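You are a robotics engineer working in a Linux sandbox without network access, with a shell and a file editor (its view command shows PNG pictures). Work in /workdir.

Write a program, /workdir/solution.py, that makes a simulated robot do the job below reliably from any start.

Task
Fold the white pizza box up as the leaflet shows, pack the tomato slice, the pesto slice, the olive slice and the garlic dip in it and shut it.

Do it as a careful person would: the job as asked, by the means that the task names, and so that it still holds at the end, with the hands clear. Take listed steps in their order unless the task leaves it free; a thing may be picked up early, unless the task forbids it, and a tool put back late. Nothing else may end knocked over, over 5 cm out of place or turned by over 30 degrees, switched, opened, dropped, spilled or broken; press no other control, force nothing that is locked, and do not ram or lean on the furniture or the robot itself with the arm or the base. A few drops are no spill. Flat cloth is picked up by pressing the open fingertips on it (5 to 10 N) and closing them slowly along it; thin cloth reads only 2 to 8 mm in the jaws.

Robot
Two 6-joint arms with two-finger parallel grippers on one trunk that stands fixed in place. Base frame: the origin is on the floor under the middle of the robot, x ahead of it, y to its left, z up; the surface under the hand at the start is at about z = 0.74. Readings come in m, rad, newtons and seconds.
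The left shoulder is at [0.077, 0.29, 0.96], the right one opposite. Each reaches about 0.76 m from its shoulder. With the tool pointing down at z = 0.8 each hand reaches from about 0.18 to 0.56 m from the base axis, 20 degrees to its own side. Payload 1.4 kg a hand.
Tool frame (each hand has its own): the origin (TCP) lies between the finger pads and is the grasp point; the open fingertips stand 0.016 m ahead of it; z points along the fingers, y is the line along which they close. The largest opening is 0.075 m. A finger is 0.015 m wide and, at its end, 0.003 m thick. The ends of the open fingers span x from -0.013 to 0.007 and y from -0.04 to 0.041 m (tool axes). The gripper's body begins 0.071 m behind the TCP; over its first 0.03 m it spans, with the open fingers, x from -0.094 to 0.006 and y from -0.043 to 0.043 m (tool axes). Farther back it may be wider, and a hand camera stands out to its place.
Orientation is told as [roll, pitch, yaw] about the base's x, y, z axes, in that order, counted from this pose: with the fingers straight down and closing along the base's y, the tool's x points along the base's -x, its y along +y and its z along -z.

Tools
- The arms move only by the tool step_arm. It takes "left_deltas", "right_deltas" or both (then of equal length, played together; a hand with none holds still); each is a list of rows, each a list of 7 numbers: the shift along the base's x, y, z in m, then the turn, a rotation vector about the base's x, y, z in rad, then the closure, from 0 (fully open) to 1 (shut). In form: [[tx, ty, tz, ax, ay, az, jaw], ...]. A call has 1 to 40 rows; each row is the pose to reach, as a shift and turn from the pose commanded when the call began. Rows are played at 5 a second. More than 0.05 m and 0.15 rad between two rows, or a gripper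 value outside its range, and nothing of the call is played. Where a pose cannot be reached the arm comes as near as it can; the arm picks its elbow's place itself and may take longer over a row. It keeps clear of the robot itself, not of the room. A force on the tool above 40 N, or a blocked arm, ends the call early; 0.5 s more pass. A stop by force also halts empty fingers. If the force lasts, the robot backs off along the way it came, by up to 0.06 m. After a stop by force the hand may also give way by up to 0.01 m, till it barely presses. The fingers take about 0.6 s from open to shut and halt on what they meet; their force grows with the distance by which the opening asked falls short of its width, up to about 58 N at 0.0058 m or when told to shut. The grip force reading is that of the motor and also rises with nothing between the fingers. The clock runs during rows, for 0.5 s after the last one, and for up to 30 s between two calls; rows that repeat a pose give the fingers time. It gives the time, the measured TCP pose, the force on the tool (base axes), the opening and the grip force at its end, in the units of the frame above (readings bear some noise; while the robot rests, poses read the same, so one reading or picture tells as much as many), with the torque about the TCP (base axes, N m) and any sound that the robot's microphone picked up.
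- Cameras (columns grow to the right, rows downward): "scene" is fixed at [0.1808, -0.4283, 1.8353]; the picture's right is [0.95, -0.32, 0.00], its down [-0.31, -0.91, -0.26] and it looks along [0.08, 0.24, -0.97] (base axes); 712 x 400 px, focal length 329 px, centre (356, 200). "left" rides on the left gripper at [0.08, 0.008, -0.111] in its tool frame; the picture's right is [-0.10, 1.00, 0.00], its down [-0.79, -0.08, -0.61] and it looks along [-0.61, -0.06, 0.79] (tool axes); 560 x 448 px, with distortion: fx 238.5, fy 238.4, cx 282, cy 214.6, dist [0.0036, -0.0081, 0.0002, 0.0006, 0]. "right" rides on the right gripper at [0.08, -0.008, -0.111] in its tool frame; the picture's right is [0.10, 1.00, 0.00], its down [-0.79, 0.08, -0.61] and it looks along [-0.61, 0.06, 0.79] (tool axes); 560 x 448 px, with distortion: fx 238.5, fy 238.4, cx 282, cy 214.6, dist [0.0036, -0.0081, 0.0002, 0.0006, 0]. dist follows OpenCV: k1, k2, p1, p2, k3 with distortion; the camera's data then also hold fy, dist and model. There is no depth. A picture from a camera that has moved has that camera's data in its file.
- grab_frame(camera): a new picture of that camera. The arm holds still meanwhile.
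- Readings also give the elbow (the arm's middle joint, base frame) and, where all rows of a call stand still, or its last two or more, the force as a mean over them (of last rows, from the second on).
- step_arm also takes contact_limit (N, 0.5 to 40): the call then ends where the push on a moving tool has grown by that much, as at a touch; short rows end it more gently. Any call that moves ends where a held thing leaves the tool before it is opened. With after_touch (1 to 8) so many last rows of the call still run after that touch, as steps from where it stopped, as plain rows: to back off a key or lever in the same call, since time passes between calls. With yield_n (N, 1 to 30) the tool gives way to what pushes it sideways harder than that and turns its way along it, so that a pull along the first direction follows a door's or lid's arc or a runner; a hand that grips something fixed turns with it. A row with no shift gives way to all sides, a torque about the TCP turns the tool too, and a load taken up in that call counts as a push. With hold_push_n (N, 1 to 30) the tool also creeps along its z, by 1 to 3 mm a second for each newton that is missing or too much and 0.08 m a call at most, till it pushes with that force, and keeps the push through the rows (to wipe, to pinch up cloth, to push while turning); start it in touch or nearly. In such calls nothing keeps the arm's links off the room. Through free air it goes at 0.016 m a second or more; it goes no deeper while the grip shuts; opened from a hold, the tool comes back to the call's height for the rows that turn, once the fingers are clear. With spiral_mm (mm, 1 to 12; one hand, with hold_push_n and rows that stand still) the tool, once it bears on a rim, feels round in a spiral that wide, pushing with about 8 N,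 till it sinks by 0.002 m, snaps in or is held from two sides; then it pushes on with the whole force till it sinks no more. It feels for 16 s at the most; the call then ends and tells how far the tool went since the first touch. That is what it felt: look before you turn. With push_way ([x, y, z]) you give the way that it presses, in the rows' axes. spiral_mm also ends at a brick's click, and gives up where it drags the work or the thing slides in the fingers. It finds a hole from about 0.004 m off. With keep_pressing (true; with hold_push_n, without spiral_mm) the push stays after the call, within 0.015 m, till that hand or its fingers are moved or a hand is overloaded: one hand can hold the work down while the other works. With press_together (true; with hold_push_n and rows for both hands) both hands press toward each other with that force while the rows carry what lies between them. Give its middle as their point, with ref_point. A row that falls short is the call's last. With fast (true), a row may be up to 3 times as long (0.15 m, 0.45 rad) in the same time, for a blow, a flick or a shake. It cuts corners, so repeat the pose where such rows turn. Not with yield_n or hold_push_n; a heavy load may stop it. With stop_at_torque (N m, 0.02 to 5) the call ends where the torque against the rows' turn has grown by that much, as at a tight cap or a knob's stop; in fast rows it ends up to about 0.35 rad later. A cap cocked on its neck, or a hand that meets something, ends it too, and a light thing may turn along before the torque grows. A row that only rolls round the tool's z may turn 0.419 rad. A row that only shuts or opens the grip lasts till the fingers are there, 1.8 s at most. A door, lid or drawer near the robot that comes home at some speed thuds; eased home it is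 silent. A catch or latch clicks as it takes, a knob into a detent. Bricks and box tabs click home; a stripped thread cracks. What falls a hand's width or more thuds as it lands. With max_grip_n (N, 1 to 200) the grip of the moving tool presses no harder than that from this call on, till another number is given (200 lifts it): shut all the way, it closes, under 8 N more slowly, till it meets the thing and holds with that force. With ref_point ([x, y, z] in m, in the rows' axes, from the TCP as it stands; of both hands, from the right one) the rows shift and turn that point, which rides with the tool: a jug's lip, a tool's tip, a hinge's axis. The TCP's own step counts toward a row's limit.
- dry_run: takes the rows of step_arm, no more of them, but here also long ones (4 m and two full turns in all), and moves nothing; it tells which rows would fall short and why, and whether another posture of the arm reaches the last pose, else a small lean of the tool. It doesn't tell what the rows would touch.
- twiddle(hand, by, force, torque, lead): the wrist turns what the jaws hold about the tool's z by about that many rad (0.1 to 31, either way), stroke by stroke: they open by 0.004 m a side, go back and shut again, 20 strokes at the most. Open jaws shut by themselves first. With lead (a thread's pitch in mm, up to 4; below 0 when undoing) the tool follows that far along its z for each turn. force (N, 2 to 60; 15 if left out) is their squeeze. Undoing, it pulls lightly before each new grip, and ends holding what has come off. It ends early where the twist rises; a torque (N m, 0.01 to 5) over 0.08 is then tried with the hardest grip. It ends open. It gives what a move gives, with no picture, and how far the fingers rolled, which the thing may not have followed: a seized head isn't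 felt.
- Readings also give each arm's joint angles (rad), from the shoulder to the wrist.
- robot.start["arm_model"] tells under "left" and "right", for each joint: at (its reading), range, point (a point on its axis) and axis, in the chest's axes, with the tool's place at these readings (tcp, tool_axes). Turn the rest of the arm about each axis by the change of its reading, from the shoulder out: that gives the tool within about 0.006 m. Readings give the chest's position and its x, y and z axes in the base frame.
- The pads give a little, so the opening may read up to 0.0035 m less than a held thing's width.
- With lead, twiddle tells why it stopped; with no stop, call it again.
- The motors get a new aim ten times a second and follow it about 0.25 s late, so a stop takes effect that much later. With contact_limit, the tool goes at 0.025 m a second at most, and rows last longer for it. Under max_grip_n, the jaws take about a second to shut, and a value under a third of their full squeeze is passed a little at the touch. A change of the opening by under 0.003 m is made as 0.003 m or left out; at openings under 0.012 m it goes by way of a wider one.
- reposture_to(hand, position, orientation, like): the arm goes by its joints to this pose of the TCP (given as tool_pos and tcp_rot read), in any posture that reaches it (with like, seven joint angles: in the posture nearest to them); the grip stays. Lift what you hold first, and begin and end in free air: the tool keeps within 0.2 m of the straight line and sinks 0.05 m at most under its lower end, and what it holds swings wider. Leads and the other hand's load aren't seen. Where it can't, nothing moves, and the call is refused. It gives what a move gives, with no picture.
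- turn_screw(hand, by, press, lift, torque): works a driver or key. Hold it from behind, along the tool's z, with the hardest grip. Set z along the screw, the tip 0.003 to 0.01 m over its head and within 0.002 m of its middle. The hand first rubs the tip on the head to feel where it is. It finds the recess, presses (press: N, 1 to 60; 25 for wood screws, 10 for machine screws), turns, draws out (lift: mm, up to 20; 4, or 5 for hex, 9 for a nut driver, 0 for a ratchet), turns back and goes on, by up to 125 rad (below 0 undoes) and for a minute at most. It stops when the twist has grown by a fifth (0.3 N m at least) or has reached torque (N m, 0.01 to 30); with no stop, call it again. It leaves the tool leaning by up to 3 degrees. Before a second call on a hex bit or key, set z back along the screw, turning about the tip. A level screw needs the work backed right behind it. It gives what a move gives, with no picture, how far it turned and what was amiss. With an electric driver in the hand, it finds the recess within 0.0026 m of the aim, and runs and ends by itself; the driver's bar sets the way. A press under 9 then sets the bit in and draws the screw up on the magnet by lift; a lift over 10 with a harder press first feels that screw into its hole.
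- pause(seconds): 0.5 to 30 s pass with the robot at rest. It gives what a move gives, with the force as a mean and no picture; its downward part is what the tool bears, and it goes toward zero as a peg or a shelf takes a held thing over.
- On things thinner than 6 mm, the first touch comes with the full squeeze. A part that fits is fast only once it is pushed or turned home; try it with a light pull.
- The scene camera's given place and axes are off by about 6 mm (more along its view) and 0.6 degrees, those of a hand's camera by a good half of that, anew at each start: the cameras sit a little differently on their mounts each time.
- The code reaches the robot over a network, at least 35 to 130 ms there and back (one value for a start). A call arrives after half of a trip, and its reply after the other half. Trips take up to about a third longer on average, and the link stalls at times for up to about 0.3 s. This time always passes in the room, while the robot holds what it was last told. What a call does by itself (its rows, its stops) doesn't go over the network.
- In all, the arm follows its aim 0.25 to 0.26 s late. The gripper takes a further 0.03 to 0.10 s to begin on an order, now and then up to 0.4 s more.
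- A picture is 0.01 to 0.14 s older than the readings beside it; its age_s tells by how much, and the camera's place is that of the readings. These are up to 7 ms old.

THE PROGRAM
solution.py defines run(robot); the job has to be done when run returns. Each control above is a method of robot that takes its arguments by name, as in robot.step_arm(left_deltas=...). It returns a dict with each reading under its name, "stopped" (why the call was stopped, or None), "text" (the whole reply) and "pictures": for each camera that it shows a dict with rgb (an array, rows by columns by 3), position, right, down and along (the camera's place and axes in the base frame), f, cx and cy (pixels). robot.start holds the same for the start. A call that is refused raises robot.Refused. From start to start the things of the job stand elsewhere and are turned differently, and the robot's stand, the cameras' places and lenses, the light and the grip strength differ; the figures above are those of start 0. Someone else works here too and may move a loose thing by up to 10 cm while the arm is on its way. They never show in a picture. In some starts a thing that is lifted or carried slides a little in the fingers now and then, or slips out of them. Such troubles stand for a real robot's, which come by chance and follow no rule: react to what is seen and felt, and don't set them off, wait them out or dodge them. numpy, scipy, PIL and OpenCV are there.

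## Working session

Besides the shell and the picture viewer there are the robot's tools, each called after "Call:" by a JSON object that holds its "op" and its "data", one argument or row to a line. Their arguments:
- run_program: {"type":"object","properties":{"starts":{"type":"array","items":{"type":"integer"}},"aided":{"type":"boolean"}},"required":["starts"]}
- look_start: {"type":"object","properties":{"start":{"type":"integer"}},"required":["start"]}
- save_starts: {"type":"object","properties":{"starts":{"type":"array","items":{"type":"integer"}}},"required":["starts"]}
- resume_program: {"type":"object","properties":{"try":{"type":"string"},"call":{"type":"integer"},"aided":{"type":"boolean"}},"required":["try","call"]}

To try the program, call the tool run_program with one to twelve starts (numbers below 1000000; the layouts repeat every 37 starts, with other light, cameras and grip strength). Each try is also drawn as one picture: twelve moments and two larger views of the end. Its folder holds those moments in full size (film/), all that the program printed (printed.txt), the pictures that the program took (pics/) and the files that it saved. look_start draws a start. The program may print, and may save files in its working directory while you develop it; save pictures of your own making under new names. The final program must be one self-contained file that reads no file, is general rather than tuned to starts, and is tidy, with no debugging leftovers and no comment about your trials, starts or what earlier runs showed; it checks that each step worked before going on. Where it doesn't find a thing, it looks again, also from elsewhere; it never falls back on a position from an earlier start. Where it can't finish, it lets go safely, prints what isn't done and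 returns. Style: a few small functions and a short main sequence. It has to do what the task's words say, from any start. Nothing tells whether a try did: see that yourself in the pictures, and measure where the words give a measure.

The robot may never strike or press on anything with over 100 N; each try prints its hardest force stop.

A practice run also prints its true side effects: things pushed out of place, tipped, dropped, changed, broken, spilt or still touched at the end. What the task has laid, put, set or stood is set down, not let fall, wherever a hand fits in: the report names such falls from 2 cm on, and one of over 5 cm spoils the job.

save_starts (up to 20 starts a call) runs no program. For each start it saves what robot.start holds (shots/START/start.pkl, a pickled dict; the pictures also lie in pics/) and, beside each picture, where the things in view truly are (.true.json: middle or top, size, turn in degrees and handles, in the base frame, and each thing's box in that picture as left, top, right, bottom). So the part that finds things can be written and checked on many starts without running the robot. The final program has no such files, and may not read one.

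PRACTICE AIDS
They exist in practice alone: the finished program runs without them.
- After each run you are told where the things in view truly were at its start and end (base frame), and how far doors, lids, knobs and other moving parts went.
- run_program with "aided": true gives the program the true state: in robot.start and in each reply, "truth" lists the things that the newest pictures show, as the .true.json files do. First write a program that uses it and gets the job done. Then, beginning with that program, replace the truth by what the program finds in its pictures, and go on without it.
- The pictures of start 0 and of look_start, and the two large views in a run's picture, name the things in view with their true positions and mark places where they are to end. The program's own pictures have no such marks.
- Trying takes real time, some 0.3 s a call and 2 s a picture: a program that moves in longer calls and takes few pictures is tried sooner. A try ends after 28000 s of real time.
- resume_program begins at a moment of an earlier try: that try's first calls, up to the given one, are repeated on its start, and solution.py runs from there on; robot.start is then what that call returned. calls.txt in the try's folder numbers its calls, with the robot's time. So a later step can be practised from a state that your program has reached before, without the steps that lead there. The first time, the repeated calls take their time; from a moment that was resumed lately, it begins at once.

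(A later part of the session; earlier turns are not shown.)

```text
===========================================================================================================================================================================================================================================================================================================================================================================================================================================================================================================================================================================================================================================================================================================================================================================================================================================================================================================================================================================================================================================================================================================================================================================================================================================================================================================================================================================================================================================================================================================================================================================================================================================================================================================================================================================================================================================================================================================================================================================================================================================================================================================================================================================================================================================================================================================================================================================================================================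========================================================================================================================================================================

start 2: the program ran to its end; ended at 2484 s after 939 calls; force stops 1, the hardest at 40 N; side effects: none; picture: runs/072_start2/film.png
truly, at the start (base frame, m): white pizza box middle [0.484, -0.202, 0.741], turned -170.0 degrees; tomato slice middle [0.285, 0.128, 0.749], turned -71.0 degrees; white pizza box inside top [0.484, -0.203, 0.743], turned -170.0 degrees; pesto slice middle [0.27, 0.331, 0.749], turned -4.0 degrees; olive slice middle [0.465, 0.114, 0.749], turned -107.0 degrees; garlic dip middle [0.409, 0.288, 0.751], turned -3.0 degrees; white pizza box right front ear middle [0.347, -0.101, 0.741], turned to -0.0 degrees (shut 90.0, open 0.0); white pizza box right side middle [0.368, -0.222, 0.741], turned to 0.0 degrees (shut 90.0, open 0.0); white pizza box front wall middle [0.464, -0.08, 0.741], turned to -0.0 degrees (shut 90.0, open 0.0); white pizza box wall top middle [0.459, -0.051, 0.741], turned to -0.0 degrees (shut 90.0, open 0.0); white pizza box inner wall middle [0.454, -0.022, 0.741], turned to -0.0 degrees (shut 90.0, open 0.0); white pizza box right back ear middle [0.388, -0.342, 0.741], turned to 0.0 degrees (shut 90.0, open 0.0); white pizza box left front ear middle [0.58, -0.061, 0.741], turned to -0.0 degrees (shut 90.0, open 0.0); white pizza box back wall middle [0.505, -0.323, 0.741], turned to -0.0 degrees (shut 90.0, open 0.0); white pizza box left side middle [0.601, -0.182, 0.741], turned to 0.0 degrees (shut 90.0, open 0.0); white pizza box left back ear middle [0.621, -0.303, 0.741], turned to 0.0 degrees (shut 90.0, open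 0.0)
truly, at the end (base frame, m): white pizza box middle [0.404, -0.086, 0.741], turned -177.0 degrees; tomato slice middle [0.457, -0.108, 0.752], turned -177.0 degrees; white pizza box inside top [0.404, -0.088, 0.743], turned -177.0 degrees; pesto slice middle [0.347, -0.114, 0.752], turned 3.0 degrees; olive slice middle [0.403, -0.065, 0.752], turned -176.0 degrees; garlic dip middle [0.406, -0.153, 0.754], turned -47.0 degrees; white pizza box right back ear middle [0.347, -0.183, 0.768], turned to 89.8 degrees (shut 90.0, open 0.0); white pizza box back wall middle [0.409, -0.183, 0.768], turned to 90.3 degrees (shut 90.0, open 0.0); white pizza box left back ear middle [0.471, -0.177, 0.768], turned to 89.8 degrees (shut 90.0, open 0.0); white pizza box right lid wing middle [0.317, -0.093, 0.77], turned to 88.0 degrees (shut 90.0, open 0.0); white pizza box right side middle [0.313, -0.091, 0.768], turned to 89.5 degrees (shut 90.0, open 0.0); white pizza box lid middle [0.404, -0.091, 0.791], turned to 91.8 degrees (shut 90.0, open 0.0); white pizza box wall top middle [0.399, 0.007, 0.795], turned to 88.7 degrees (shut 90.0, open 0.0); white pizza box right front ear middle [0.337, 0.004, 0.768], turned to 89.6 degrees (shut 90.0, open 0.0); white pizza box front wall middle [0.399, 0.01, 0.768], turned to 89.5 degrees (shut 90.0, open 0.0); white pizza box inner wall middle [0.4, 0.003, 0.769], turned to 90.5 degrees (shut 90.0, open 0.0)
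truly, parts that move: white pizza box right front ear turns from 90 (shut) to 0 (open) degrees: -0 at the start, -27.8 to 150.5 on the way, 89.6 at the end; white pizza box right side turns from 90 (shut) to 0 (open) degrees: 0 at the start, -0.1 to 148 on the way, 89.5 at the end; white pizza box front wall turns from 90 (shut) to 0 (open) degrees: -0 at the start, -0.2 to 90.5 on the way, 89.5 at the end; white pizza box wall top turns from 90 (shut) to 0 (open) degrees: -0 at the start, -0.1 to 89.7 on the way, 88.7 at the end; white pizza box inner wall turns from 90 (shut) to 0 (open) degrees: -0 at the start, -0.1 to 110.2 on the way, 90.5 at the end; white pizza box right back ear turns from 90 (shut) to 0 (open) degrees: 0 at the start, -27.8 to 145.4 on the way, 89.8 at the end; white pizza box left front ear turns from 90 (shut) to 0 (open) degrees: -0 at the start, -10.6 to 149.5 on the way, 89.6 at the end; white pizza box back wall turns from 90 (shut) to 0 (open) degrees: -0 at the start, -0.4 to 90.3 on the way, 90.3 at the end
===========================================================================================================================================================================================================================================================================================================================================================================================================================================================================================================================================================================================================================================================================================================================================================================================================================================================================================================================================================================================================================================================================================================================================================================================================================================================================================================================================================================================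========================================================================================================================================================================================================================================================================================================================================================================================================================================================================================================================================================================================================================================================================================================================================================================================================================================================================================================================================================================================================================================================================================================================================================================================================

start 3: the program ran to its end; ended at 1002 s after 385 calls; force stops 0; side effects: none; picture: runs/072_start3/film.png
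truly, at the start (base frame, m): white pizza box middle [0.371, -0.167, 0.741], turned 173.0 degrees; tomato slice middle [0.384, 0.117, 0.749], turned 44.0 degrees; white pizza box inside top [0.371, -0.169, 0.743], turned 173.0 degrees; pesto slice middle [0.499, 0.233, 0.749], turned 179.0 degrees; olive slice middle [0.355, 0.332, 0.749], turned -27.0 degrees; garlic dip middle [0.623, 0.24, 0.751], turned -133.0 degrees; white pizza box right front ear middle [0.268, -0.032, 0.741], turned to -0.0 degrees (shut 90.0, open 0.0); white pizza box right side middle [0.254, -0.153, 0.741], turned to -0.0 degrees (shut 90.0, open 0.0); white pizza box front wall middle [0.386, -0.045, 0.741], turned to -0.0 degrees (shut 90.0, open 0.0); white pizza box wall top middle [0.389, -0.015, 0.741], turned to -0.0 degrees (shut 90.0, open 0.0); white pizza box inner wall middle [0.393, 0.014, 0.741], turned to -0.0 degrees (shut 90.0, open 0.0); white pizza box right back ear middle [0.24, -0.275, 0.741], turned to 0.0 degrees (shut 90.0, open 0.0); white pizza box left front ear middle [0.503, -0.06, 0.741], turned to -0.0 degrees (shut 90.0, open 0.0); white pizza box back wall middle [0.357, -0.29, 0.741], turned to -0.0 degrees (shut 90.0, open 0.0); white pizza box left side middle [0.489, -0.181, 0.741], turned to 0.0 degrees (shut 90.0, open 0.0); white pizza box left back ear middle [0.474, -0.303, 0.741], turned to 0.0 degrees (shut 90.0, open 0.0)
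truly, at the end (base frame, m): white pizza box middle [0.402, -0.075, 0.741], turned 179.0 degrees; tomato slice middle [0.545, 0.256, 0.749], turned 13.0 degrees; white pizza box inside top [0.402, -0.077, 0.743], turned 179.0 degrees; pesto slice middle [0.464, 0.255, 0.749], turned -168.0 degrees; olive slice middle [0.355, 0.332, 0.749], turned -27.0 degrees; garlic dip middle [0.623, 0.24, 0.751], turned -133.0 degrees; white pizza box inner wall middle [0.403, 0.033, 0.802], turned to 68.9 degrees (shut 90.0, open 0.0); white pizza box right front ear middle [0.34, 0.02, 0.769], turned to 86.3 degrees (shut 90.0, open 0.0); white pizza box wall top middle [0.404, 0.056, 0.786], turned to 30.9 degrees (shut 90.0, open 0.0); white pizza box front wall middle [0.404, 0.038, 0.762], turned to 50.4 degrees (shut 90.0, open 0.0); white pizza box right side middle [0.31, -0.074, 0.768], turned to 87.5 degrees (shut 90.0, open 0.0); white pizza box left front ear middle [0.468, 0.018, 0.771], turned to 87.9 degrees (shut 90.0, open 0.0); white pizza box left side middle [0.497, -0.076, 0.768], turned to 84.1 degrees (shut 90.0, open 0.0); white pizza box right back ear middle [0.304, -0.196, 0.768], turned to -9.1 degrees (shut 90.0, open 0.0); white pizza box back wall middle [0.401, -0.199, 0.741], turned to 0.0 degrees (shut 90.0, open 0.0); white pizza box left back ear middle [0.495, -0.199, 0.768], turned to 0.3 degrees (shut 90.0, open 0.0)
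truly, parts that move: white pizza box right front ear turns from 90 (shut) to 0 (open) degrees: -0 at the start, -27 to 145.5 on the way, 86.3 at the end; white pizza box right side turns from 90 (shut) to 0 (open) degrees: -0 at the start, -0 to 147.6 on the way, 87.5 at the end; white pizza box front wall turns from 90 (shut) to 0 (open) degrees: -0 at the start, -0.2 to 90.2 on the way, 50.4 at the end; white pizza box wall top turns from 90 (shut) to 0 (open) degrees: -0 at the start, -0.1 to 92.8 on the way, 30.9 at the end; white pizza box inner wall turns from 90 (shut) to 0 (open) degrees: -0 at the start, -0 to 117.3 on the way, 68.9 at the end; white pizza box right back ear turns from 90 (shut) to 0 (open) degrees: 0 at the start, -27.3 to 0.2 on the way, -9.1 at the end; white pizza box left front ear turns from 90 (shut) to 0 (open) degrees: -0 at the start, -12.1 to 150.9 on the way, 87.9 at the end; white pizza box back wall turns from 90 (shut) to 0 (open) degrees: -0 at the start, -0.1 to 0.3 on the way, 0 at the end
====================================================================================================================================================================================================================================================================================================================================================================================================================================================================================================================================================================================================================================================================================================================================================================================================================================================================================================================================================================================================================================================================================================================================================================================================================================================================================================================================================================================================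===============================================================================================================================================================================================================================================================================================================================================================================================================================================================================================================================================================================================================================================================================================================================================================================================================================================================================================================================================================================================================================================================================================================================================================================================

start 4: the program ran to its end; ended at 1588 s after 608 calls; force stops 1, the hardest at 40 N; side effects: none; picture: runs/072_start4/film.png
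truly, at the start (base frame, m): white pizza box middle [0.393, -0.185, 0.741], turned -149.0 degrees; tomato slice middle [0.492, 0.042, 0.749], turned -101.0 degrees; white pizza box inside top [0.394, -0.187, 0.743], turned -149.0 degrees; pesto slice middle [0.406, 0.303, 0.749], turned -42.0 degrees; olive slice middle [0.609, 0.149, 0.749], turned -101.0 degrees; garlic dip middle [0.36, 0.176, 0.751], turned 168.0 degrees; white pizza box front wall middle [0.33, -0.079, 0.741], turned to -0.0 degrees (shut 90.0, open 0.0); white pizza box wall top middle [0.315, -0.054, 0.741], turned to -0.0 degrees (shut 90.0, open 0.0); white pizza box right front ear middle [0.229, -0.14, 0.741], turned to -0.0 degrees (shut 90.0, open 0.0); white pizza box inner wall middle [0.3, -0.028, 0.741], turned to 0.0 degrees (shut 90.0, open 0.0); white pizza box right side middle [0.291, -0.246, 0.741], turned to 0.0 degrees (shut 90.0, open 0.0); white pizza box left front ear middle [0.432, -0.02, 0.741], turned to -0.0 degrees (shut 90.0, open 0.0); white pizza box left side middle [0.495, -0.125, 0.741], turned to 0.0 degrees (shut 90.0, open 0.0); white pizza box back wall middle [0.456, -0.292, 0.741], turned to -0.0 degrees (shut 90.0, open 0.0); white pizza box right back ear middle [0.354, -0.351, 0.741], turned to 0.0 degrees (shut 90.0, open 0.0); white pizza box left back ear middle [0.557, -0.231, 0.741], turned to 0.0 degrees (shut 90.0, open 0.0)
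truly, at the end (base frame, m): white pizza box middle [0.395, -0.097, 0.741], turned 179.0 degrees; tomato slice middle [0.448, -0.123, 0.752], turned 179.0 degrees; white pizza box inside top [0.395, -0.099, 0.743], turned 179.0 degrees; pesto slice middle [0.34, -0.125, 0.752], turned 179.0 degrees; olive slice middle [0.396, -0.08, 0.752], turned 179.0 degrees; garlic dip middle [0.393, -0.165, 0.754], turned 120.0 degrees; white pizza box right back ear middle [0.332, -0.188, 0.768], turned to 93.3 degrees (shut 90.0, open 0.0); white pizza box back wall middle [0.394, -0.194, 0.768], turned to 90.6 degrees (shut 90.0, open 0.0); white pizza box left back ear middle [0.457, -0.19, 0.768], turned to 93.5 degrees (shut 90.0, open 0.0); white pizza box right lid wing middle [0.308, -0.098, 0.77], turned to 88.0 degrees (shut 90.0, open 0.0); white pizza box right side middle [0.304, -0.096, 0.768], turned to 89.6 degrees (shut 90.0, open 0.0); white pizza box lid middle [0.395, -0.102, 0.791], turned to 91.5 degrees (shut 90.0, open 0.0); white pizza box right front ear middle [0.334, -0.003, 0.768], turned to 89.6 degrees (shut 90.0, open 0.0); white pizza box wall top middle [0.396, -0.004, 0.795], turned to 78.8 degrees (shut 90.0, open 0.0); white pizza box front wall middle [0.396, -0.001, 0.768], turned to 89.6 degrees (shut 90.0, open 0.0); white pizza box inner wall middle [0.396, -0.008, 0.77], turned to 100.3 degrees (shut 90.0, open 0.0)
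truly, parts that move: white pizza box front wall turns from 90 (shut) to 0 (open) degrees: -0 at the start, -0.1 to 90.5 on the way, 89.6 at the end; white pizza box wall top turns from 90 (shut) to 0 (open) degrees: -0 at the start, -0.1 to 80.9 on the way, 78.8 at the end; white pizza box right front ear turns from 90 (shut) to 0 (open) degrees: -0 at the start, -23.2 to 147.4 on the way, 89.6 at the end; white pizza box inner wall turns from 90 (shut) to 0 (open) degrees: 0 at the start, -0.1 to 122.1 on the way, 100.3 at the end; white pizza box right side turns from 90 (shut) to 0 (open) degrees: 0 at the start, 0 to 144.8 on the way, 89.6 at the end; white pizza box left front ear turns from 90 (shut) to 0 (open) degrees: -0 at the start, -9.4 to 147.3 on the way, 89.6 at the end; white pizza box left side turns from 90 (shut) to 0 (open) degrees: 0 at the start, 0 to 140.6 on the way, 89.6 at the end; white pizza box back wall turns from 90 (shut) to 0 (open) degrees: -0 at the start, -0.6 to 90.6 on the way, 90.6 at the end
======================================================================================================================================================================================================================================================================================================================================================================================================================================================================================================================================================================================================================================================================================================================================================================================================================================================================================================================================================================================================================================================================================================================================================================================================================================================================================================================================================================================================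=============================================================================================================================================================================================================================================================================================================================================================================================================================================================================================================================================================================================================================================================================================================================================================================================================================================================================================================================================================================================================================================================================================================================================================================================

start 6: the program ran to its end; ended at 1162 s after 474 calls; force stops 4, the hardest at 43 N; side effects: none; picture: runs/072_start6/film.png
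truly, at the start (base frame, m): white pizza box middle [0.388, -0.128, 0.741], turned -154.0 degrees; tomato slice middle [0.269, 0.141, 0.749], turned -174.0 degrees; white pizza box inside top [0.388, -0.129, 0.743], turned -154.0 degrees; pesto slice middle [0.26, 0.364, 0.749], turned -144.0 degrees; olive slice middle [0.568, 0.151, 0.749], turned -164.0 degrees; garlic dip middle [0.41, 0.23, 0.751], turned 164.0 degrees; white pizza box right front ear middle [0.228, -0.068, 0.741], turned to -0.0 degrees (shut 90.0, open 0.0); white pizza box front wall middle [0.334, -0.017, 0.741], turned to -0.0 degrees (shut 90.0, open 0.0); white pizza box wall top middle [0.322, 0.01, 0.741], turned to -0.0 degrees (shut 90.0, open 0.0); white pizza box inner wall middle [0.309, 0.037, 0.741], turned to -0.0 degrees (shut 90.0, open 0.0); white pizza box right side middle [0.281, -0.179, 0.741], turned to 0.0 degrees (shut 90.0, open 0.0); white pizza box left front ear middle [0.441, 0.034, 0.741], turned to -0.0 degrees (shut 90.0, open 0.0); white pizza box left side middle [0.494, -0.077, 0.741], turned to 0.0 degrees (shut 90.0, open 0.0); white pizza box right back ear middle [0.334, -0.289, 0.741], turned to 0.0 degrees (shut 90.0, open 0.0); white pizza box back wall middle [0.441, -0.239, 0.741], turned to -0.0 degrees (shut 90.0, open 0.0); white pizza box left back ear middle [0.547, -0.187, 0.741], turned to 0.0 degrees (shut 90.0, open 0.0)
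truly, at the end (base frame, m): white pizza box middle [0.371, -0.084, 0.741], turned -175.0 degrees; tomato slice middle [0.376, 0.258, 0.749], turned -169.0 degrees; white pizza box inside top [0.371, -0.085, 0.743], turned -175.0 degrees; pesto slice middle [0.26, 0.364, 0.749], turned -144.0 degrees; olive slice middle [0.532, 0.258, 0.749], turned -166.0 degrees; garlic dip middle [0.297, 0.257, 0.751], turned 146.0 degrees; white pizza box wall top middle [0.363, 0.01, 0.795], turned to 86.1 degrees (shut 90.0, open 0.0); white pizza box inner wall middle [0.363, 0.006, 0.769], turned to 93.1 degrees (shut 90.0, open 0.0); white pizza box front wall middle [0.363, 0.013, 0.768], turned to 89.5 degrees (shut 90.0, open 0.0); white pizza box right front ear middle [0.301, 0.004, 0.768], turned to 89.6 degrees (shut 90.0, open 0.0); white pizza box right side middle [0.279, -0.091, 0.768], turned to 89.2 degrees (shut 90.0, open 0.0); white pizza box left side middle [0.462, -0.076, 0.768], turned to 89.2 degrees (shut 90.0, open 0.0); white pizza box right back ear middle [0.289, -0.213, 0.768], turned to -0.5 degrees (shut 90.0, open 0.0); white pizza box back wall middle [0.381, -0.206, 0.742], turned to 0.1 degrees (shut 90.0, open 0.0); white pizza box left back ear middle [0.472, -0.198, 0.768], turned to 0.2 degrees (shut 90.0, open 0.0); white pizza box lid middle [0.391, -0.324, 0.742], turned to -0.1 degrees (shut 90.0, open 0.0)
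truly, parts that move: white pizza box right front ear turns from 90 (shut) to 0 (open) degrees: -0 at the start, -7.7 to 146.3 on the way, 89.6 at the end; white pizza box front wall turns from 90 (shut) to 0 (open) degrees: -0 at the start, -0.1 to 90.6 on the way, 89.5 at the end; white pizza box wall top turns from 90 (shut) to 0 (open) degrees: -0 at the start, -0.1 to 91.8 on the way, 86.1 at the end; white pizza box inner wall turns from 90 (shut) to 0 (open) degrees: -0 at the start, -0 to 123.2 on the way, 93.1 at the end; white pizza box right side turns from 90 (shut) to 0 (open) degrees: 0 at the start, 0 to 139.8 on the way, 89.2 at the end; white pizza box left front ear turns from 90 (shut) to 0 (open) degrees: -0 at the start, -14 to 148.1 on the way, 89.6 at the end; white pizza box left side turns from 90 (shut) to 0 (open) degrees: 0 at the start, 0 to 142.8 on the way, 89.2 at the end; white pizza box right back ear turns from 90 (shut) to 0 (open) degrees: 0 at the start, -7.9 to 0.1 on the way, -0.5 at the end
=======================================================================================================================================================================================================================================================================================================================================================================================================================================================================================================================================================================================================================================================================================================================================================================================================================================================================================================================================================================================================================================================================================================================================================================================================================================================================================================================================================================================================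============================================================================================================================================================================================================================================================================================================================================================================================================================================================================================================================================================================================================================================================================================================================================================================================================================================================================================================================================================================================================================================================================================================================================================================================

start 9: the program ran to its end; ended at 1813 s after 670 calls; force stops 2, the hardest at 40 N; side effects: none; picture: runs/072_start9/film.png
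truly, at the start (base frame, m): white pizza box middle [0.445, -0.194, 0.741], turned 156.0 degrees; tomato slice middle [0.347, 0.036, 0.749], turned 90.0 degrees; white pizza box inside top [0.444, -0.196, 0.743], turned 156.0 degrees; pesto slice middle [0.417, 0.245, 0.749], turned 101.0 degrees; olive slice middle [0.659, 0.149, 0.749], turned -147.0 degrees; garlic dip middle [0.519, 0.081, 0.751], turned -103.0 degrees; white pizza box right side middle [0.337, -0.147, 0.741], turned to 0.0 degrees (shut 90.0, open 0.0); white pizza box right back ear middle [0.288, -0.259, 0.741], turned to 0.0 degrees (shut 90.0, open 0.0); white pizza box back wall middle [0.395, -0.307, 0.741], turned to -0.0 degrees (shut 90.0, open 0.0); white pizza box right front ear middle [0.386, -0.035, 0.741], turned to -0.0 degrees (shut 90.0, open 0.0); white pizza box front wall middle [0.495, -0.081, 0.741], turned to -0.0 degrees (shut 90.0, open 0.0); white pizza box wall top middle [0.507, -0.054, 0.741], turned to -0.0 degrees (shut 90.0, open 0.0); white pizza box left side middle [0.553, -0.242, 0.741], turned to 0.0 degrees (shut 90.0, open 0.0); white pizza box right lid wing middle [0.248, -0.375, 0.741], turned to 0.0 degrees (shut 90.0, open 0.0); white pizza box inner wall middle [0.518, -0.027, 0.741], turned to 0.0 degrees (shut 90.0, open 0.0); white pizza box left back ear middle [0.504, -0.354, 0.741], turned to 0.0 degrees (shut 90.0, open 0.0)
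truly, at the end (base frame, m): white pizza box middle [0.375, -0.096, 0.741], turned -179.0 degrees; tomato slice middle [0.43, -0.123, 0.752], turned 1.0 degrees; white pizza box inside top [0.375, -0.098, 0.743], turned -179.0 degrees; pesto slice middle [0.318, -0.125, 0.751], turned 1.0 degrees; olive slice middle [0.371, -0.073, 0.751], turned -180.0 degrees; garlic dip middle [0.372, -0.166, 0.754], turned -156.0 degrees; white pizza box right back ear middle [0.314, -0.19, 0.768], turned to 89.8 degrees (shut 90.0, open 0.0); white pizza box back wall middle [0.376, -0.192, 0.768], turned to 90.3 degrees (shut 90.0, open 0.0); white pizza box left back ear middle [0.438, -0.188, 0.768], turned to 89.8 degrees (shut 90.0, open 0.0); white pizza box right lid wing middle [0.287, -0.099, 0.77], turned to 88.0 degrees (shut 90.0, open 0.0); white pizza box lid middle [0.375, -0.101, 0.791], turned to 91.8 degrees (shut 90.0, open 0.0); white pizza box right side middle [0.283, -0.097, 0.768], turned to 89.5 degrees (shut 90.0, open 0.0); white pizza box wall top middle [0.373, -0.002, 0.795], turned to 89.4 degrees (shut 90.0, open 0.0); white pizza box right front ear middle [0.311, -0.003, 0.768], turned to 89.6 degrees (shut 90.0, open 0.0); white pizza box front wall middle [0.373, 0.001, 0.768], turned to 89.5 degrees (shut 90.0, open 0.0); white pizza box inner wall middle [0.374, -0.006, 0.768], turned to 89.9 degrees (shut 90.0, open 0.0)
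truly, parts that move: white pizza box right side turns from 90 (shut) to 0 (open) degrees: 0 at the start, 0 to 148.4 on the way, 89.5 at the end; white pizza box right back ear turns from 90 (shut) to 0 (open) degrees: 0 at the start, -28.8 to 145.9 on the way, 89.8 at the end; white pizza box back wall turns from 90 (shut) to 0 (open) degrees: -0 at the start, -0.3 to 90.3 on the way, 90.3 at the end; white pizza box right front ear turns from 90 (shut) to 0 (open) degrees: -0 at the start, -28.6 to 148.4 on the way, 89.6 at the end; white pizza box front wall turns from 90 (shut) to 0 (open) degrees: -0 at the start, -0.1 to 90.5 on the way, 89.5 at the end; white pizza box wall top turns from 90 (shut) to 0 (open) degrees: -0 at the start, -0.1 to 93.1 on the way, 89.4 at the end; white pizza box left side turns from 90 (shut) to 0 (open) degrees: 0 at the start, 0 to 143.1 on the way, 89.5 at the end; white pizza box right lid wing turns from 90 (shut) to 0 (open) degrees: 0 at the start, 0 to 143.6 on the way, 88 at the end
========================================================================================================================================================================================================================================================================================================================================================================================================================================================================================================================================================================================================================================================================================================================================================================================================================================================================================================================================================================================================================================================================================================================================================================================================================================================================================================================================================================================================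===========================================================================================================================================================================================================================================================================================================================================================================================================================================================================================================================================================================================================================================================================================================================================================================================================================================================================================================================================================================================================================================================================================================================================================================================

start 10: the program ran to its end; ended at 1736 s after 682 calls; force stops 8, the hardest at 55 N; side effects: none; picture: runs/072_start10/film.png
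truly, at the start (base frame, m): white pizza box middle [0.449, -0.251, 0.741], turned 169.0 degrees; tomato slice middle [0.435, 0.062, 0.749], turned 157.0 degrees; white pizza box inside top [0.448, -0.252, 0.743], turned 169.0 degrees; pesto slice middle [0.339, 0.167, 0.749], turned 177.0 degrees; olive slice middle [0.532, 0.21, 0.749], turned 94.0 degrees; garlic dip middle [0.247, -0.073, 0.751], turned -59.0 degrees; white pizza box right front ear middle [0.357, -0.108, 0.741], turned to -0.0 degrees (shut 90.0, open 0.0); white pizza box right side middle [0.333, -0.228, 0.741], turned to 0.0 degrees (shut 90.0, open 0.0); white pizza box front wall middle [0.473, -0.13, 0.741], turned to -0.0 degrees (shut 90.0, open 0.0); white pizza box wall top middle [0.478, -0.1, 0.741], turned to -0.0 degrees (shut 90.0, open 0.0); white pizza box inner wall middle [0.484, -0.072, 0.741], turned to -0.0 degrees (shut 90.0, open 0.0); white pizza box right back ear middle [0.309, -0.348, 0.741], turned to 0.0 degrees (shut 90.0, open 0.0); white pizza box back wall middle [0.425, -0.372, 0.741], turned to -0.0 degrees (shut 90.0, open 0.0); white pizza box left front ear middle [0.588, -0.153, 0.741], turned to -0.0 degrees (shut 90.0, open 0.0); white pizza box left side middle [0.565, -0.273, 0.741], turned to 0.0 degrees (shut 90.0, open 0.0); white pizza box right lid wing middle [0.296, -0.47, 0.741], turned to 0.0 degrees (shut 90.0, open 0.0)
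truly, at the end (base frame, m): white pizza box middle [0.493, 0.25, 0.741], turned 163.0 degrees; tomato slice middle [0.534, 0.203, 0.752], turned 164.0 degrees; white pizza box inside top [0.492, 0.248, 0.743], turned 163.0 degrees; pesto slice middle [0.429, 0.236, 0.752], turned 164.0 degrees; olive slice middle [0.494, 0.265, 0.752], turned -15.0 degrees; garlic dip middle [0.471, 0.184, 0.754], turned -30.0 degrees; white pizza box right side middle [0.405, 0.277, 0.768], turned to 88.8 degrees (shut 90.0, open 0.0); white pizza box right front ear middle [0.461, 0.358, 0.769], turned to 89.7 degrees (shut 90.0, open 0.0); white pizza box right back ear middle [0.404, 0.177, 0.769], turned to 85.3 degrees (shut 90.0, open 0.0); white pizza box wall top middle [0.521, 0.339, 0.795], turned to 83.0 degrees (shut 90.0, open 0.0); white pizza box inner wall middle [0.519, 0.336, 0.769], turned to 96.2 degrees (shut 90.0, open 0.0); white pizza box front wall middle [0.522, 0.342, 0.768], turned to 89.5 degrees (shut 90.0, open 0.0); white pizza box right lid wing middle [0.34, 0.069, 0.823], turned to 75.4 degrees (shut 90.0, open 0.0); white pizza box back wall middle [0.456, 0.133, 0.749], turned to 15.7 degrees (shut 90.0, open 0.0); white pizza box left back ear middle [0.524, 0.141, 0.769], turned to 87.4 degrees (shut 90.0, open 0.0); white pizza box left side middle [0.581, 0.223, 0.768], turned to 88.8 degrees (shut 90.0, open 0.0)
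truly, parts that move: white pizza box right front ear turns from 90 (shut) to 0 (open) degrees: -0 at the start, -25.8 to 145.9 on the way, 89.7 at the end; white pizza box right side turns from 90 (shut) to 0 (open) degrees: 0 at the start, 0 to 147.2 on the way, 88.8 at the end; white pizza box front wall turns from 90 (shut) to 0 (open) degrees: -0 at the start, -0.1 to 90.6 on the way, 89.5 at the end; white pizza box wall top turns from 90 (shut) to 0 (open) degrees: -0 at the start, -0.1 to 87.9 on the way, 83 at the end; white pizza box inner wall turns from 90 (shut) to 0 (open) degrees: -0 at the start, -0 to 133.3 on the way, 96.2 at the end; white pizza box right back ear turns from 90 (shut) to 0 (open) degrees: 0 at the start, -26.1 to 144.4 on the way, 85.3 at the end; white pizza box back wall turns from 90 (shut) to 0 (open) degrees: -0 at the start, -0.3 to 90.6 on the way, 15.7 at the end; white pizza box left front ear turns from 90 (shut) to 0 (open) degrees: -0 at the start, -27.8 to 147.8 on the way, 89.7 at the end
================================================================================================================================================================================================================================================================================================================================================================================================================================================================================================================================================================================================================================================================================================================================================================================================================================================================================================================================================================================================================================================================================================================================================================================================================================================================================================================================================================================================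===================================================================================================================================================================================================================================================================================================================================================================================================================================================================================================================================================================================================================================================================================================================================================================================================================================================================================================================================================================================================================================================================================================================================================================================================

start 11: the program ran to its end; ended at 622 s after 467 calls; force stops 0; side effects: none; picture: runs/072_start11/film.png
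truly, at the start (base frame, m): white pizza box middle [0.489, -0.209, 0.741], turned -178.0 degrees; tomato slice middle [0.404, 0.312, 0.749], turned 76.0 degrees; white pizza box inside top [0.489, -0.211, 0.743], turned -178.0 degrees; pesto slice middle [0.407, 0.156, 0.749], turned -32.0 degrees; olive slice middle [0.286, -0.09, 0.749], turned -174.0 degrees; garlic dip middle [0.585, 0.104, 0.751], turned -164.0 degrees; white pizza box right side middle [0.371, -0.214, 0.741], turned to 0.0 degrees (shut 90.0, open 0.0); white pizza box right back ear middle [0.376, -0.337, 0.741], turned to 0.0 degrees (shut 90.0, open 0.0); white pizza box right front ear middle [0.366, -0.092, 0.741], turned to -0.0 degrees (shut 90.0, open 0.0); white pizza box back wall middle [0.494, -0.333, 0.741], turned to -0.0 degrees (shut 90.0, open 0.0); white pizza box front wall middle [0.484, -0.086, 0.741], turned to -0.0 degrees (shut 90.0, open 0.0); white pizza box wall top middle [0.483, -0.056, 0.741], turned to -0.0 degrees (shut 90.0, open 0.0); white pizza box inner wall middle [0.482, -0.027, 0.741], turned to -0.0 degrees (shut 90.0, open 0.0); white pizza box right lid wing middle [0.391, -0.458, 0.741], turned to 0.0 degrees (shut 90.0, open 0.0); white pizza box left side middle [0.607, -0.205, 0.741], turned to 0.0 degrees (shut 90.0, open 0.0); white pizza box lid middle [0.499, -0.451, 0.741], turned to 0.0 degrees (shut 90.0, open 0.0)
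truly, at the end (base frame, m): white pizza box middle [0.489, -0.209, 0.741], turned -178.0 degrees; tomato slice middle [0.404, 0.312, 0.749], turned 76.0 degrees; white pizza box inside top [0.489, -0.211, 0.743], turned -178.0 degrees; pesto slice middle [0.407, 0.156, 0.749], turned -32.0 degrees; olive slice middle [0.286, -0.09, 0.749], turned -174.0 degrees; garlic dip middle [0.585, 0.104, 0.751], turned -164.0 degrees; white pizza box right side middle [0.371, -0.214, 0.741], turned to 0.0 degrees (shut 90.0, open 0.0); white pizza box right front ear middle [0.366, -0.092, 0.741], turned to -0.0 degrees (shut 90.0, open 0.0); white pizza box front wall middle [0.484, -0.086, 0.741], turned to -0.0 degrees (shut 90.0, open 0.0); white pizza box wall top middle [0.483, -0.056, 0.741], turned to -0.0 degrees (shut 90.0, open 0.0); white pizza box inner wall middle [0.482, -0.027, 0.741], turned to -0.0 degrees (shut 90.0, open 0.0); white pizza box right back ear middle [0.376, -0.337, 0.741], turned to 0.0 degrees (shut 90.0, open 0.0); white pizza box back wall middle [0.494, -0.333, 0.741], turned to -0.0 degrees (shut 90.0, open 0.0); white pizza box left side middle [0.607, -0.205, 0.741], turned to 0.0 degrees (shut 90.0, open 0.0); white pizza box left front ear middle [0.602, -0.082, 0.741], turned to -0.0 degrees (shut 90.0, open 0.0); white pizza box left back ear middle [0.612, -0.327, 0.741], turned to 0.0 degrees (shut 90.0, open 0.0)
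truly, parts that move: white pizza box right side turns from 90 (shut) to 0 (open) degrees: 0 at the start, 0 to 0 on the way, 0 at the end; white pizza box right back ear turns from 90 (shut) to 0 (open) degrees: 0 at the start, 0 to 0 on the way, 0 at the end; white pizza box right front ear turns from 90 (shut) to 0 (open) degrees: -0 at the start, -0 to -0 on the way, -0 at the end; white pizza box back wall turns from 90 (shut) to 0 (open) degrees: -0 at the start, -0 to -0 on the way, -0 at the end; white pizza box front wall turns from 90 (shut) to 0 (open) degrees: -0 at the start, -0 to -0 on the way, -0 at the end; white pizza box wall top turns from 90 (shut) to 0 (open) degrees: -0 at the start, -0 to -0 on the way, -0 at the end; white pizza box inner wall turns from 90 (shut) to 0 (open) degrees: -0 at the start, -0 to -0 on the way, -0 at the end; white pizza box right lid wing turns from 90 (shut) to 0 (open) degrees: 0 at the start, 0 to 0 on the way, 0 at the end
===========================================================================================================================================================================================================================================================================================================================================================================================================================================================================================================================================================================================================================================================================================================================================================================================================================================================================================================================================================================================================================================================================================================================================================================================================================================================================================================================================================================================================================================================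========================================================================================================================================================================================================================================================================================================================================================================================================================================================================================================================================================================================================================================================================================================================================================================================================================================================================================================================================================================================================================================================================================================================================

start 14: the program ran to its end; ended at 1282 s after 484 calls; force stops 1, the hardest at 40 N; side effects: none; picture: runs/072_start14/film.png
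truly, at the start (base frame, m): white pizza box middle [0.434, -0.385, 0.741], turned 175.0 degrees; tomato slice middle [0.358, 0.06, 0.749], turned -32.0 degrees; white pizza box inside top [0.433, -0.386, 0.743], turned 175.0 degrees; pesto slice middle [0.589, -0.084, 0.749], turned -131.0 degrees; olive slice middle [0.629, 0.153, 0.749], turned -18.0 degrees; garlic dip middle [0.379, -0.059, 0.751], turned 125.0 degrees; white pizza box right front ear middle [0.328, -0.252, 0.741], turned to -0.0 degrees (shut 90.0, open 0.0); white pizza box front wall middle [0.445, -0.262, 0.741], turned to -0.0 degrees (shut 90.0, open 0.0); white pizza box right side middle [0.316, -0.374, 0.741], turned to 0.0 degrees (shut 90.0, open 0.0); white pizza box wall top middle [0.448, -0.232, 0.741], turned to -0.0 degrees (shut 90.0, open 0.0); white pizza box inner wall middle [0.451, -0.203, 0.741], turned to -0.0 degrees (shut 90.0, open 0.0); white pizza box left front ear middle [0.563, -0.274, 0.741], turned to -0.0 degrees (shut 90.0, open 0.0); white pizza box right back ear middle [0.304, -0.496, 0.741], turned to 0.0 degrees (shut 90.0, open 0.0); white pizza box left side middle [0.551, -0.396, 0.741], turned to 0.0 degrees (shut 90.0, open 0.0); white pizza box back wall middle [0.422, -0.507, 0.741], turned to -0.0 degrees (shut 90.0, open 0.0); white pizza box left back ear middle [0.539, -0.518, 0.741], turned to 0.0 degrees (shut 90.0, open 0.0)
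truly, at the end (base frame, m): white pizza box middle [0.386, -0.103, 0.741], turned 179.0 degrees; tomato slice middle [0.308, 0.247, 0.749], turned 12.0 degrees; white pizza box inside top [0.386, -0.105, 0.743], turned 179.0 degrees; pesto slice middle [0.466, 0.243, 0.749], turned -168.0 degrees; olive slice middle [0.545, 0.239, 0.749], turned 12.0 degrees; garlic dip middle [0.387, 0.247, 0.751], turned 107.0 degrees; white pizza box inner wall middle [0.387, 0.014, 0.808], turned to 59.7 degrees (shut 90.0, open 0.0); white pizza box right front ear middle [0.324, -0.008, 0.769], turned to 87.8 degrees (shut 90.0, open 0.0); white pizza box wall top middle [0.388, 0.029, 0.785], turned to 21.1 degrees (shut 90.0, open 0.0); white pizza box front wall middle [0.387, 0.011, 0.762], turned to 49.3 degrees (shut 90.0, open 0.0); white pizza box right side middle [0.294, -0.102, 0.768], turned to 88.1 degrees (shut 90.0, open 0.0); white pizza box left front ear middle [0.453, -0.009, 0.771], turned to 86.2 degrees (shut 90.0, open 0.0); white pizza box left side middle [0.481, -0.104, 0.768], turned to 82.9 degrees (shut 90.0, open 0.0); white pizza box right back ear middle [0.286, -0.224, 0.768], turned to -12.3 degrees (shut 90.0, open 0.0); white pizza box back wall middle [0.385, -0.226, 0.742], turned to 0.1 degrees (shut 90.0, open 0.0); white pizza box left back ear middle [0.479, -0.227, 0.768], turned to 0.0 degrees (shut 90.0, open 0.0)
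truly, parts that move: white pizza box right front ear turns from 90 (shut) to 0 (open) degrees: -0 at the start, -28.4 to 147.9 on the way, 87.8 at the end; white pizza box front wall turns from 90 (shut) to 0 (open) degrees: -0 at the start, -0.1 to 89.2 on the way, 49.3 at the end; white pizza box right side turns from 90 (shut) to 0 (open) degrees: 0 at the start, 0 to 148.4 on the way, 88.1 at the end; white pizza box wall top turns from 90 (shut) to 0 (open) degrees: -0 at the start, -0.1 to 38.7 on the way, 21.1 at the end; white pizza box inner wall turns from 90 (shut) to 0 (open) degrees: -0 at the start, -0 to 111.1 on the way, 59.7 at the end; white pizza box left front ear turns from 90 (shut) to 0 (open) degrees: -0 at the start, -8.2 to 146.3 on the way, 86.2 at the end; white pizza box right back ear turns from 90 (shut) to 0 (open) degrees: 0 at the start, -28.9 to 0.3 on the way, -12.3 at the end; white pizza box left side turns from 90 (shut) to 0 (open) degrees: 0 at the start, 0 to 140.1 on the way, 82.9 at the end
===================================================================================================================================================================================================================================================================================================================================================================================================================================================================================================================================================================================================================================================================================================================================================================================================================================================================================================================================================================================================================================================================================================================================================================================================================================================================================================================================================================================================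================================================================================================================================================================================================================================================================================================================================================================================================================================================================================================================================================================================================================================================================================================================================================================================================================================================================================================================================================================================================================================================================================================================================================================================================

start 15: the program ran to its end; ended at 1709 s after 666 calls; force stops 2, the hardest at 49 N; side effects: none; picture: runs/072_start15/film.png
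truly, at the start (base frame, m): white pizza box middle [0.393, -0.274, 0.741], turned -162.0 degrees; tomato slice middle [0.282, 0.219, 0.749], turned -92.0 degrees; white pizza box inside top [0.394, -0.276, 0.743], turned -162.0 degrees; pesto slice middle [0.266, 0.038, 0.749], turned -163.0 degrees; olive slice middle [0.47, 0.021, 0.749], turned -68.0 degrees; garlic dip middle [0.397, 0.125, 0.751], turned 91.0 degrees; white pizza box right side middle [0.28, -0.31, 0.741], turned to 0.0 degrees (shut 90.0, open 0.0); white pizza box right front ear middle [0.244, -0.193, 0.741], turned to 0.0 degrees (shut 90.0, open 0.0); white pizza box front wall middle [0.356, -0.157, 0.741], turned to 0.0 degrees (shut 90.0, open 0.0); white pizza box wall top middle [0.347, -0.128, 0.742], turned to -0.0 degrees (shut 90.0, open 0.0); white pizza box inner wall middle [0.338, -0.1, 0.742], turned to 0.0 degrees (shut 90.0, open 0.0); white pizza box left side middle [0.506, -0.239, 0.741], turned to 0.0 degrees (shut 90.0, open 0.0); white pizza box right back ear middle [0.318, -0.427, 0.741], turned to 0.0 degrees (shut 90.0, open 0.0); white pizza box left front ear middle [0.469, -0.122, 0.742], turned to -0.0 degrees (shut 90.0, open 0.0); white pizza box back wall middle [0.43, -0.392, 0.741], turned to 0.0 degrees (shut 90.0, open 0.0); white pizza box left back ear middle [0.543, -0.355, 0.741], turned to 0.0 degrees (shut 90.0, open 0.0)
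truly, at the end (base frame, m): white pizza box middle [0.274, 0.237, 0.741], turned -163.0 degrees; tomato slice middle [0.335, 0.226, 0.752], turned -161.0 degrees; white pizza box inside top [0.274, 0.235, 0.743], turned -163.0 degrees; pesto slice middle [0.232, 0.194, 0.752], turned -163.0 degrees; olive slice middle [0.27, 0.252, 0.752], turned -163.0 degrees; garlic dip middle [0.295, 0.172, 0.754], turned 56.0 degrees; white pizza box wall top middle [0.246, 0.326, 0.795], turned to 77.6 degrees (shut 90.0, open 0.0); white pizza box inner wall middle [0.247, 0.323, 0.77], turned to 101.5 degrees (shut 90.0, open 0.0); white pizza box front wall middle [0.245, 0.329, 0.768], turned to 89.6 degrees (shut 90.0, open 0.0); white pizza box left side middle [0.362, 0.264, 0.768], turned to 88.5 degrees (shut 90.0, open 0.0); white pizza box right front ear middle [0.186, 0.307, 0.769], turned to 89.6 degrees (shut 90.0, open 0.0); white pizza box left back ear middle [0.362, 0.165, 0.769], turned to 86.8 degrees (shut 90.0, open 0.0); white pizza box right side middle [0.186, 0.21, 0.768], turned to 88.6 degrees (shut 90.0, open 0.0); white pizza box right back ear middle [0.241, 0.128, 0.769], turned to 87.8 degrees (shut 90.0, open 0.0); white pizza box back wall middle [0.309, 0.122, 0.753], turned to 26.7 degrees (shut 90.0, open 0.0); white pizza box left lid wing middle [0.421, 0.076, 0.847], turned to 72.9 degrees (shut 90.0, open 0.0)
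truly, parts that move: white pizza box right side turns from 90 (shut) to 0 (open) degrees: 0 at the start, 0 to 143.3 on the way, 88.6 at the end; white pizza box right front ear turns from 90 (shut) to 0 (open) degrees: 0 at the start, -19.7 to 147.3 on the way, 89.6 at the end; white pizza box front wall turns from 90 (shut) to 0 (open) degrees: 0 at the start, -0.1 to 90.5 on the way, 89.6 at the end; white pizza box wall top turns from 90 (shut) to 0 (open) degrees: -0 at the start, -0.1 to 80.4 on the way, 77.6 at the end; white pizza box inner wall turns from 90 (shut) to 0 (open) degrees: 0 at the start, -0.1 to 122.4 on the way, 101.5 at the end; white pizza box left side turns from 90 (shut) to 0 (open) degrees: 0 at the start, 0 to 141.5 on the way, 88.5 at the end; white pizza box right back ear turns from 90 (shut) to 0 (open) degrees: 0 at the start, -19.7 to 148.5 on the way, 87.8 at the end; white pizza box left front ear turns from 90 (shut) to 0 (open) degrees: -0 at the start, -11.2 to 150.4 on the way, 89.9 at the end
=================================================================================================================================================================================================================================================================================================================================================================================================================================================================================================================================================================================================================================================================================================================================================================================================================================================================================================================================================================================================================================================================================================================================================================================================================================================================================================================================================================================================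==================================================================================================================================================================================================================================================================================================================================================================================================================================================================================================================================================================================================================================================================================================================================================================================================================================================================================================================================================================================================================================================================================================================================================================================================

start 17: the program ran to its end; ended at 1058 s after 374 calls; force stops 0; side effects: none; picture: runs/072_start17/film.png
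truly, at the start (base frame, m): white pizza box middle [0.411, -0.225, 0.741], turned -155.0 degrees; tomato slice middle [0.248, 0.057, 0.749], turned -168.0 degrees; white pizza box inside top [0.411, -0.226, 0.743], turned -155.0 degrees; pesto slice middle [0.299, 0.264, 0.749], turned 119.0 degrees; olive slice middle [0.444, 0.127, 0.749], turned -87.0 degrees; garlic dip middle [0.362, 0.039, 0.751], turned -154.0 degrees; white pizza box right front ear middle [0.252, -0.164, 0.741], turned to -0.0 degrees (shut 90.0, open 0.0); white pizza box front wall middle [0.359, -0.113, 0.741], turned to -0.0 degrees (shut 90.0, open 0.0); white pizza box wall top middle [0.346, -0.086, 0.741], turned to -0.0 degrees (shut 90.0, open 0.0); white pizza box inner wall middle [0.333, -0.059, 0.741], turned to -0.0 degrees (shut 90.0, open 0.0); white pizza box right side middle [0.304, -0.275, 0.741], turned to 0.0 degrees (shut 90.0, open 0.0); white pizza box left front ear middle [0.466, -0.064, 0.741], turned to -0.0 degrees (shut 90.0, open 0.0); white pizza box left side middle [0.518, -0.175, 0.741], turned to 0.0 degrees (shut 90.0, open 0.0); white pizza box right back ear middle [0.356, -0.386, 0.741], turned to 0.0 degrees (shut 90.0, open 0.0); white pizza box back wall middle [0.463, -0.337, 0.741], turned to -0.0 degrees (shut 90.0, open 0.0); white pizza box left back ear middle [0.57, -0.286, 0.741], turned to 0.0 degrees (shut 90.0, open 0.0)
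truly, at the end (base frame, m): white pizza box middle [0.411, -0.225, 0.741], turned -155.0 degrees; tomato slice middle [0.248, 0.057, 0.749], turned -168.0 degrees; white pizza box inside top [0.411, -0.226, 0.743], turned -155.0 degrees; pesto slice middle [0.299, 0.264, 0.749], turned 119.0 degrees; olive slice middle [0.444, 0.127, 0.749], turned -87.0 degrees; garlic dip middle [0.362, 0.039, 0.751], turned -154.0 degrees; white pizza box front wall middle [0.359, -0.113, 0.741], turned to -0.0 degrees (shut 90.0, open 0.0); white pizza box right side middle [0.304, -0.275, 0.741], turned to 0.0 degrees (shut 90.0, open 0.0); white pizza box wall top middle [0.346, -0.086, 0.741], turned to -0.0 degrees (shut 90.0, open 0.0); white pizza box right front ear middle [0.252, -0.164, 0.741], turned to -0.0 degrees (shut 90.0, open 0.0); white pizza box inner wall middle [0.333, -0.059, 0.741], turned to -0.0 degrees (shut 90.0, open 0.0); white pizza box left side middle [0.518, -0.175, 0.741], turned to 0.0 degrees (shut 90.0, open 0.0); white pizza box left front ear middle [0.466, -0.064, 0.741], turned to -0.0 degrees (shut 90.0, open 0.0); white pizza box back wall middle [0.463, -0.337, 0.741], turned to -0.0 degrees (shut 90.0, open 0.0); white pizza box right back ear middle [0.356, -0.386, 0.741], turned to 0.0 degrees (shut 90.0, open 0.0); white pizza box left back ear middle [0.57, -0.286, 0.741], turned to 0.0 degrees (shut 90.0, open 0.0)
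truly, parts that move: white pizza box right front ear turns from 90 (shut) to 0 (open) degrees: -0 at the start, -0 to -0 on the way, -0 at the end; white pizza box front wall turns from 90 (shut) to 0 (open) degrees: -0 at the start, -0 to -0 on the way, -0 at the end; white pizza box wall top turns from 90 (shut) to 0 (open) degrees: -0 at the start, -0 to -0 on the way, -0 at the end; white pizza box inner wall turns from 90 (shut) to 0 (open) degrees: -0 at the start, -0 to -0 on the way, -0 at the end; white pizza box right side turns from 90 (shut) to 0 (open) degrees: 0 at the start, 0 to 0 on the way, 0 at the end; white pizza box left front ear turns from 90 (shut) to 0 (open) degrees: -0 at the start, -0 to -0 on the way, -0 at the end; white pizza box left side turns from 90 (shut) to 0 (open) degrees: 0 at the start, 0 to 0 on the way, 0 at the end; white pizza box right back ear turns from 90 (shut) to 0 (open) degrees: 0 at the start, 0 to 0 on the way, 0 at the end
===========================================================================================================================================================================================================================================================================================================================================================================================================================================================================================================================================================================================================================================================================================================================================================================================================================================================================================================================================================================================================================================================================================================================================================================================================================================================================================================================================================================================================================================================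========================================================================================================================================================================================================================================================================================================================================================================================================================================================================================================================================================================================================================================================================================================================================================================================================================================================================================================================================================================================================================================================================================================================================
```

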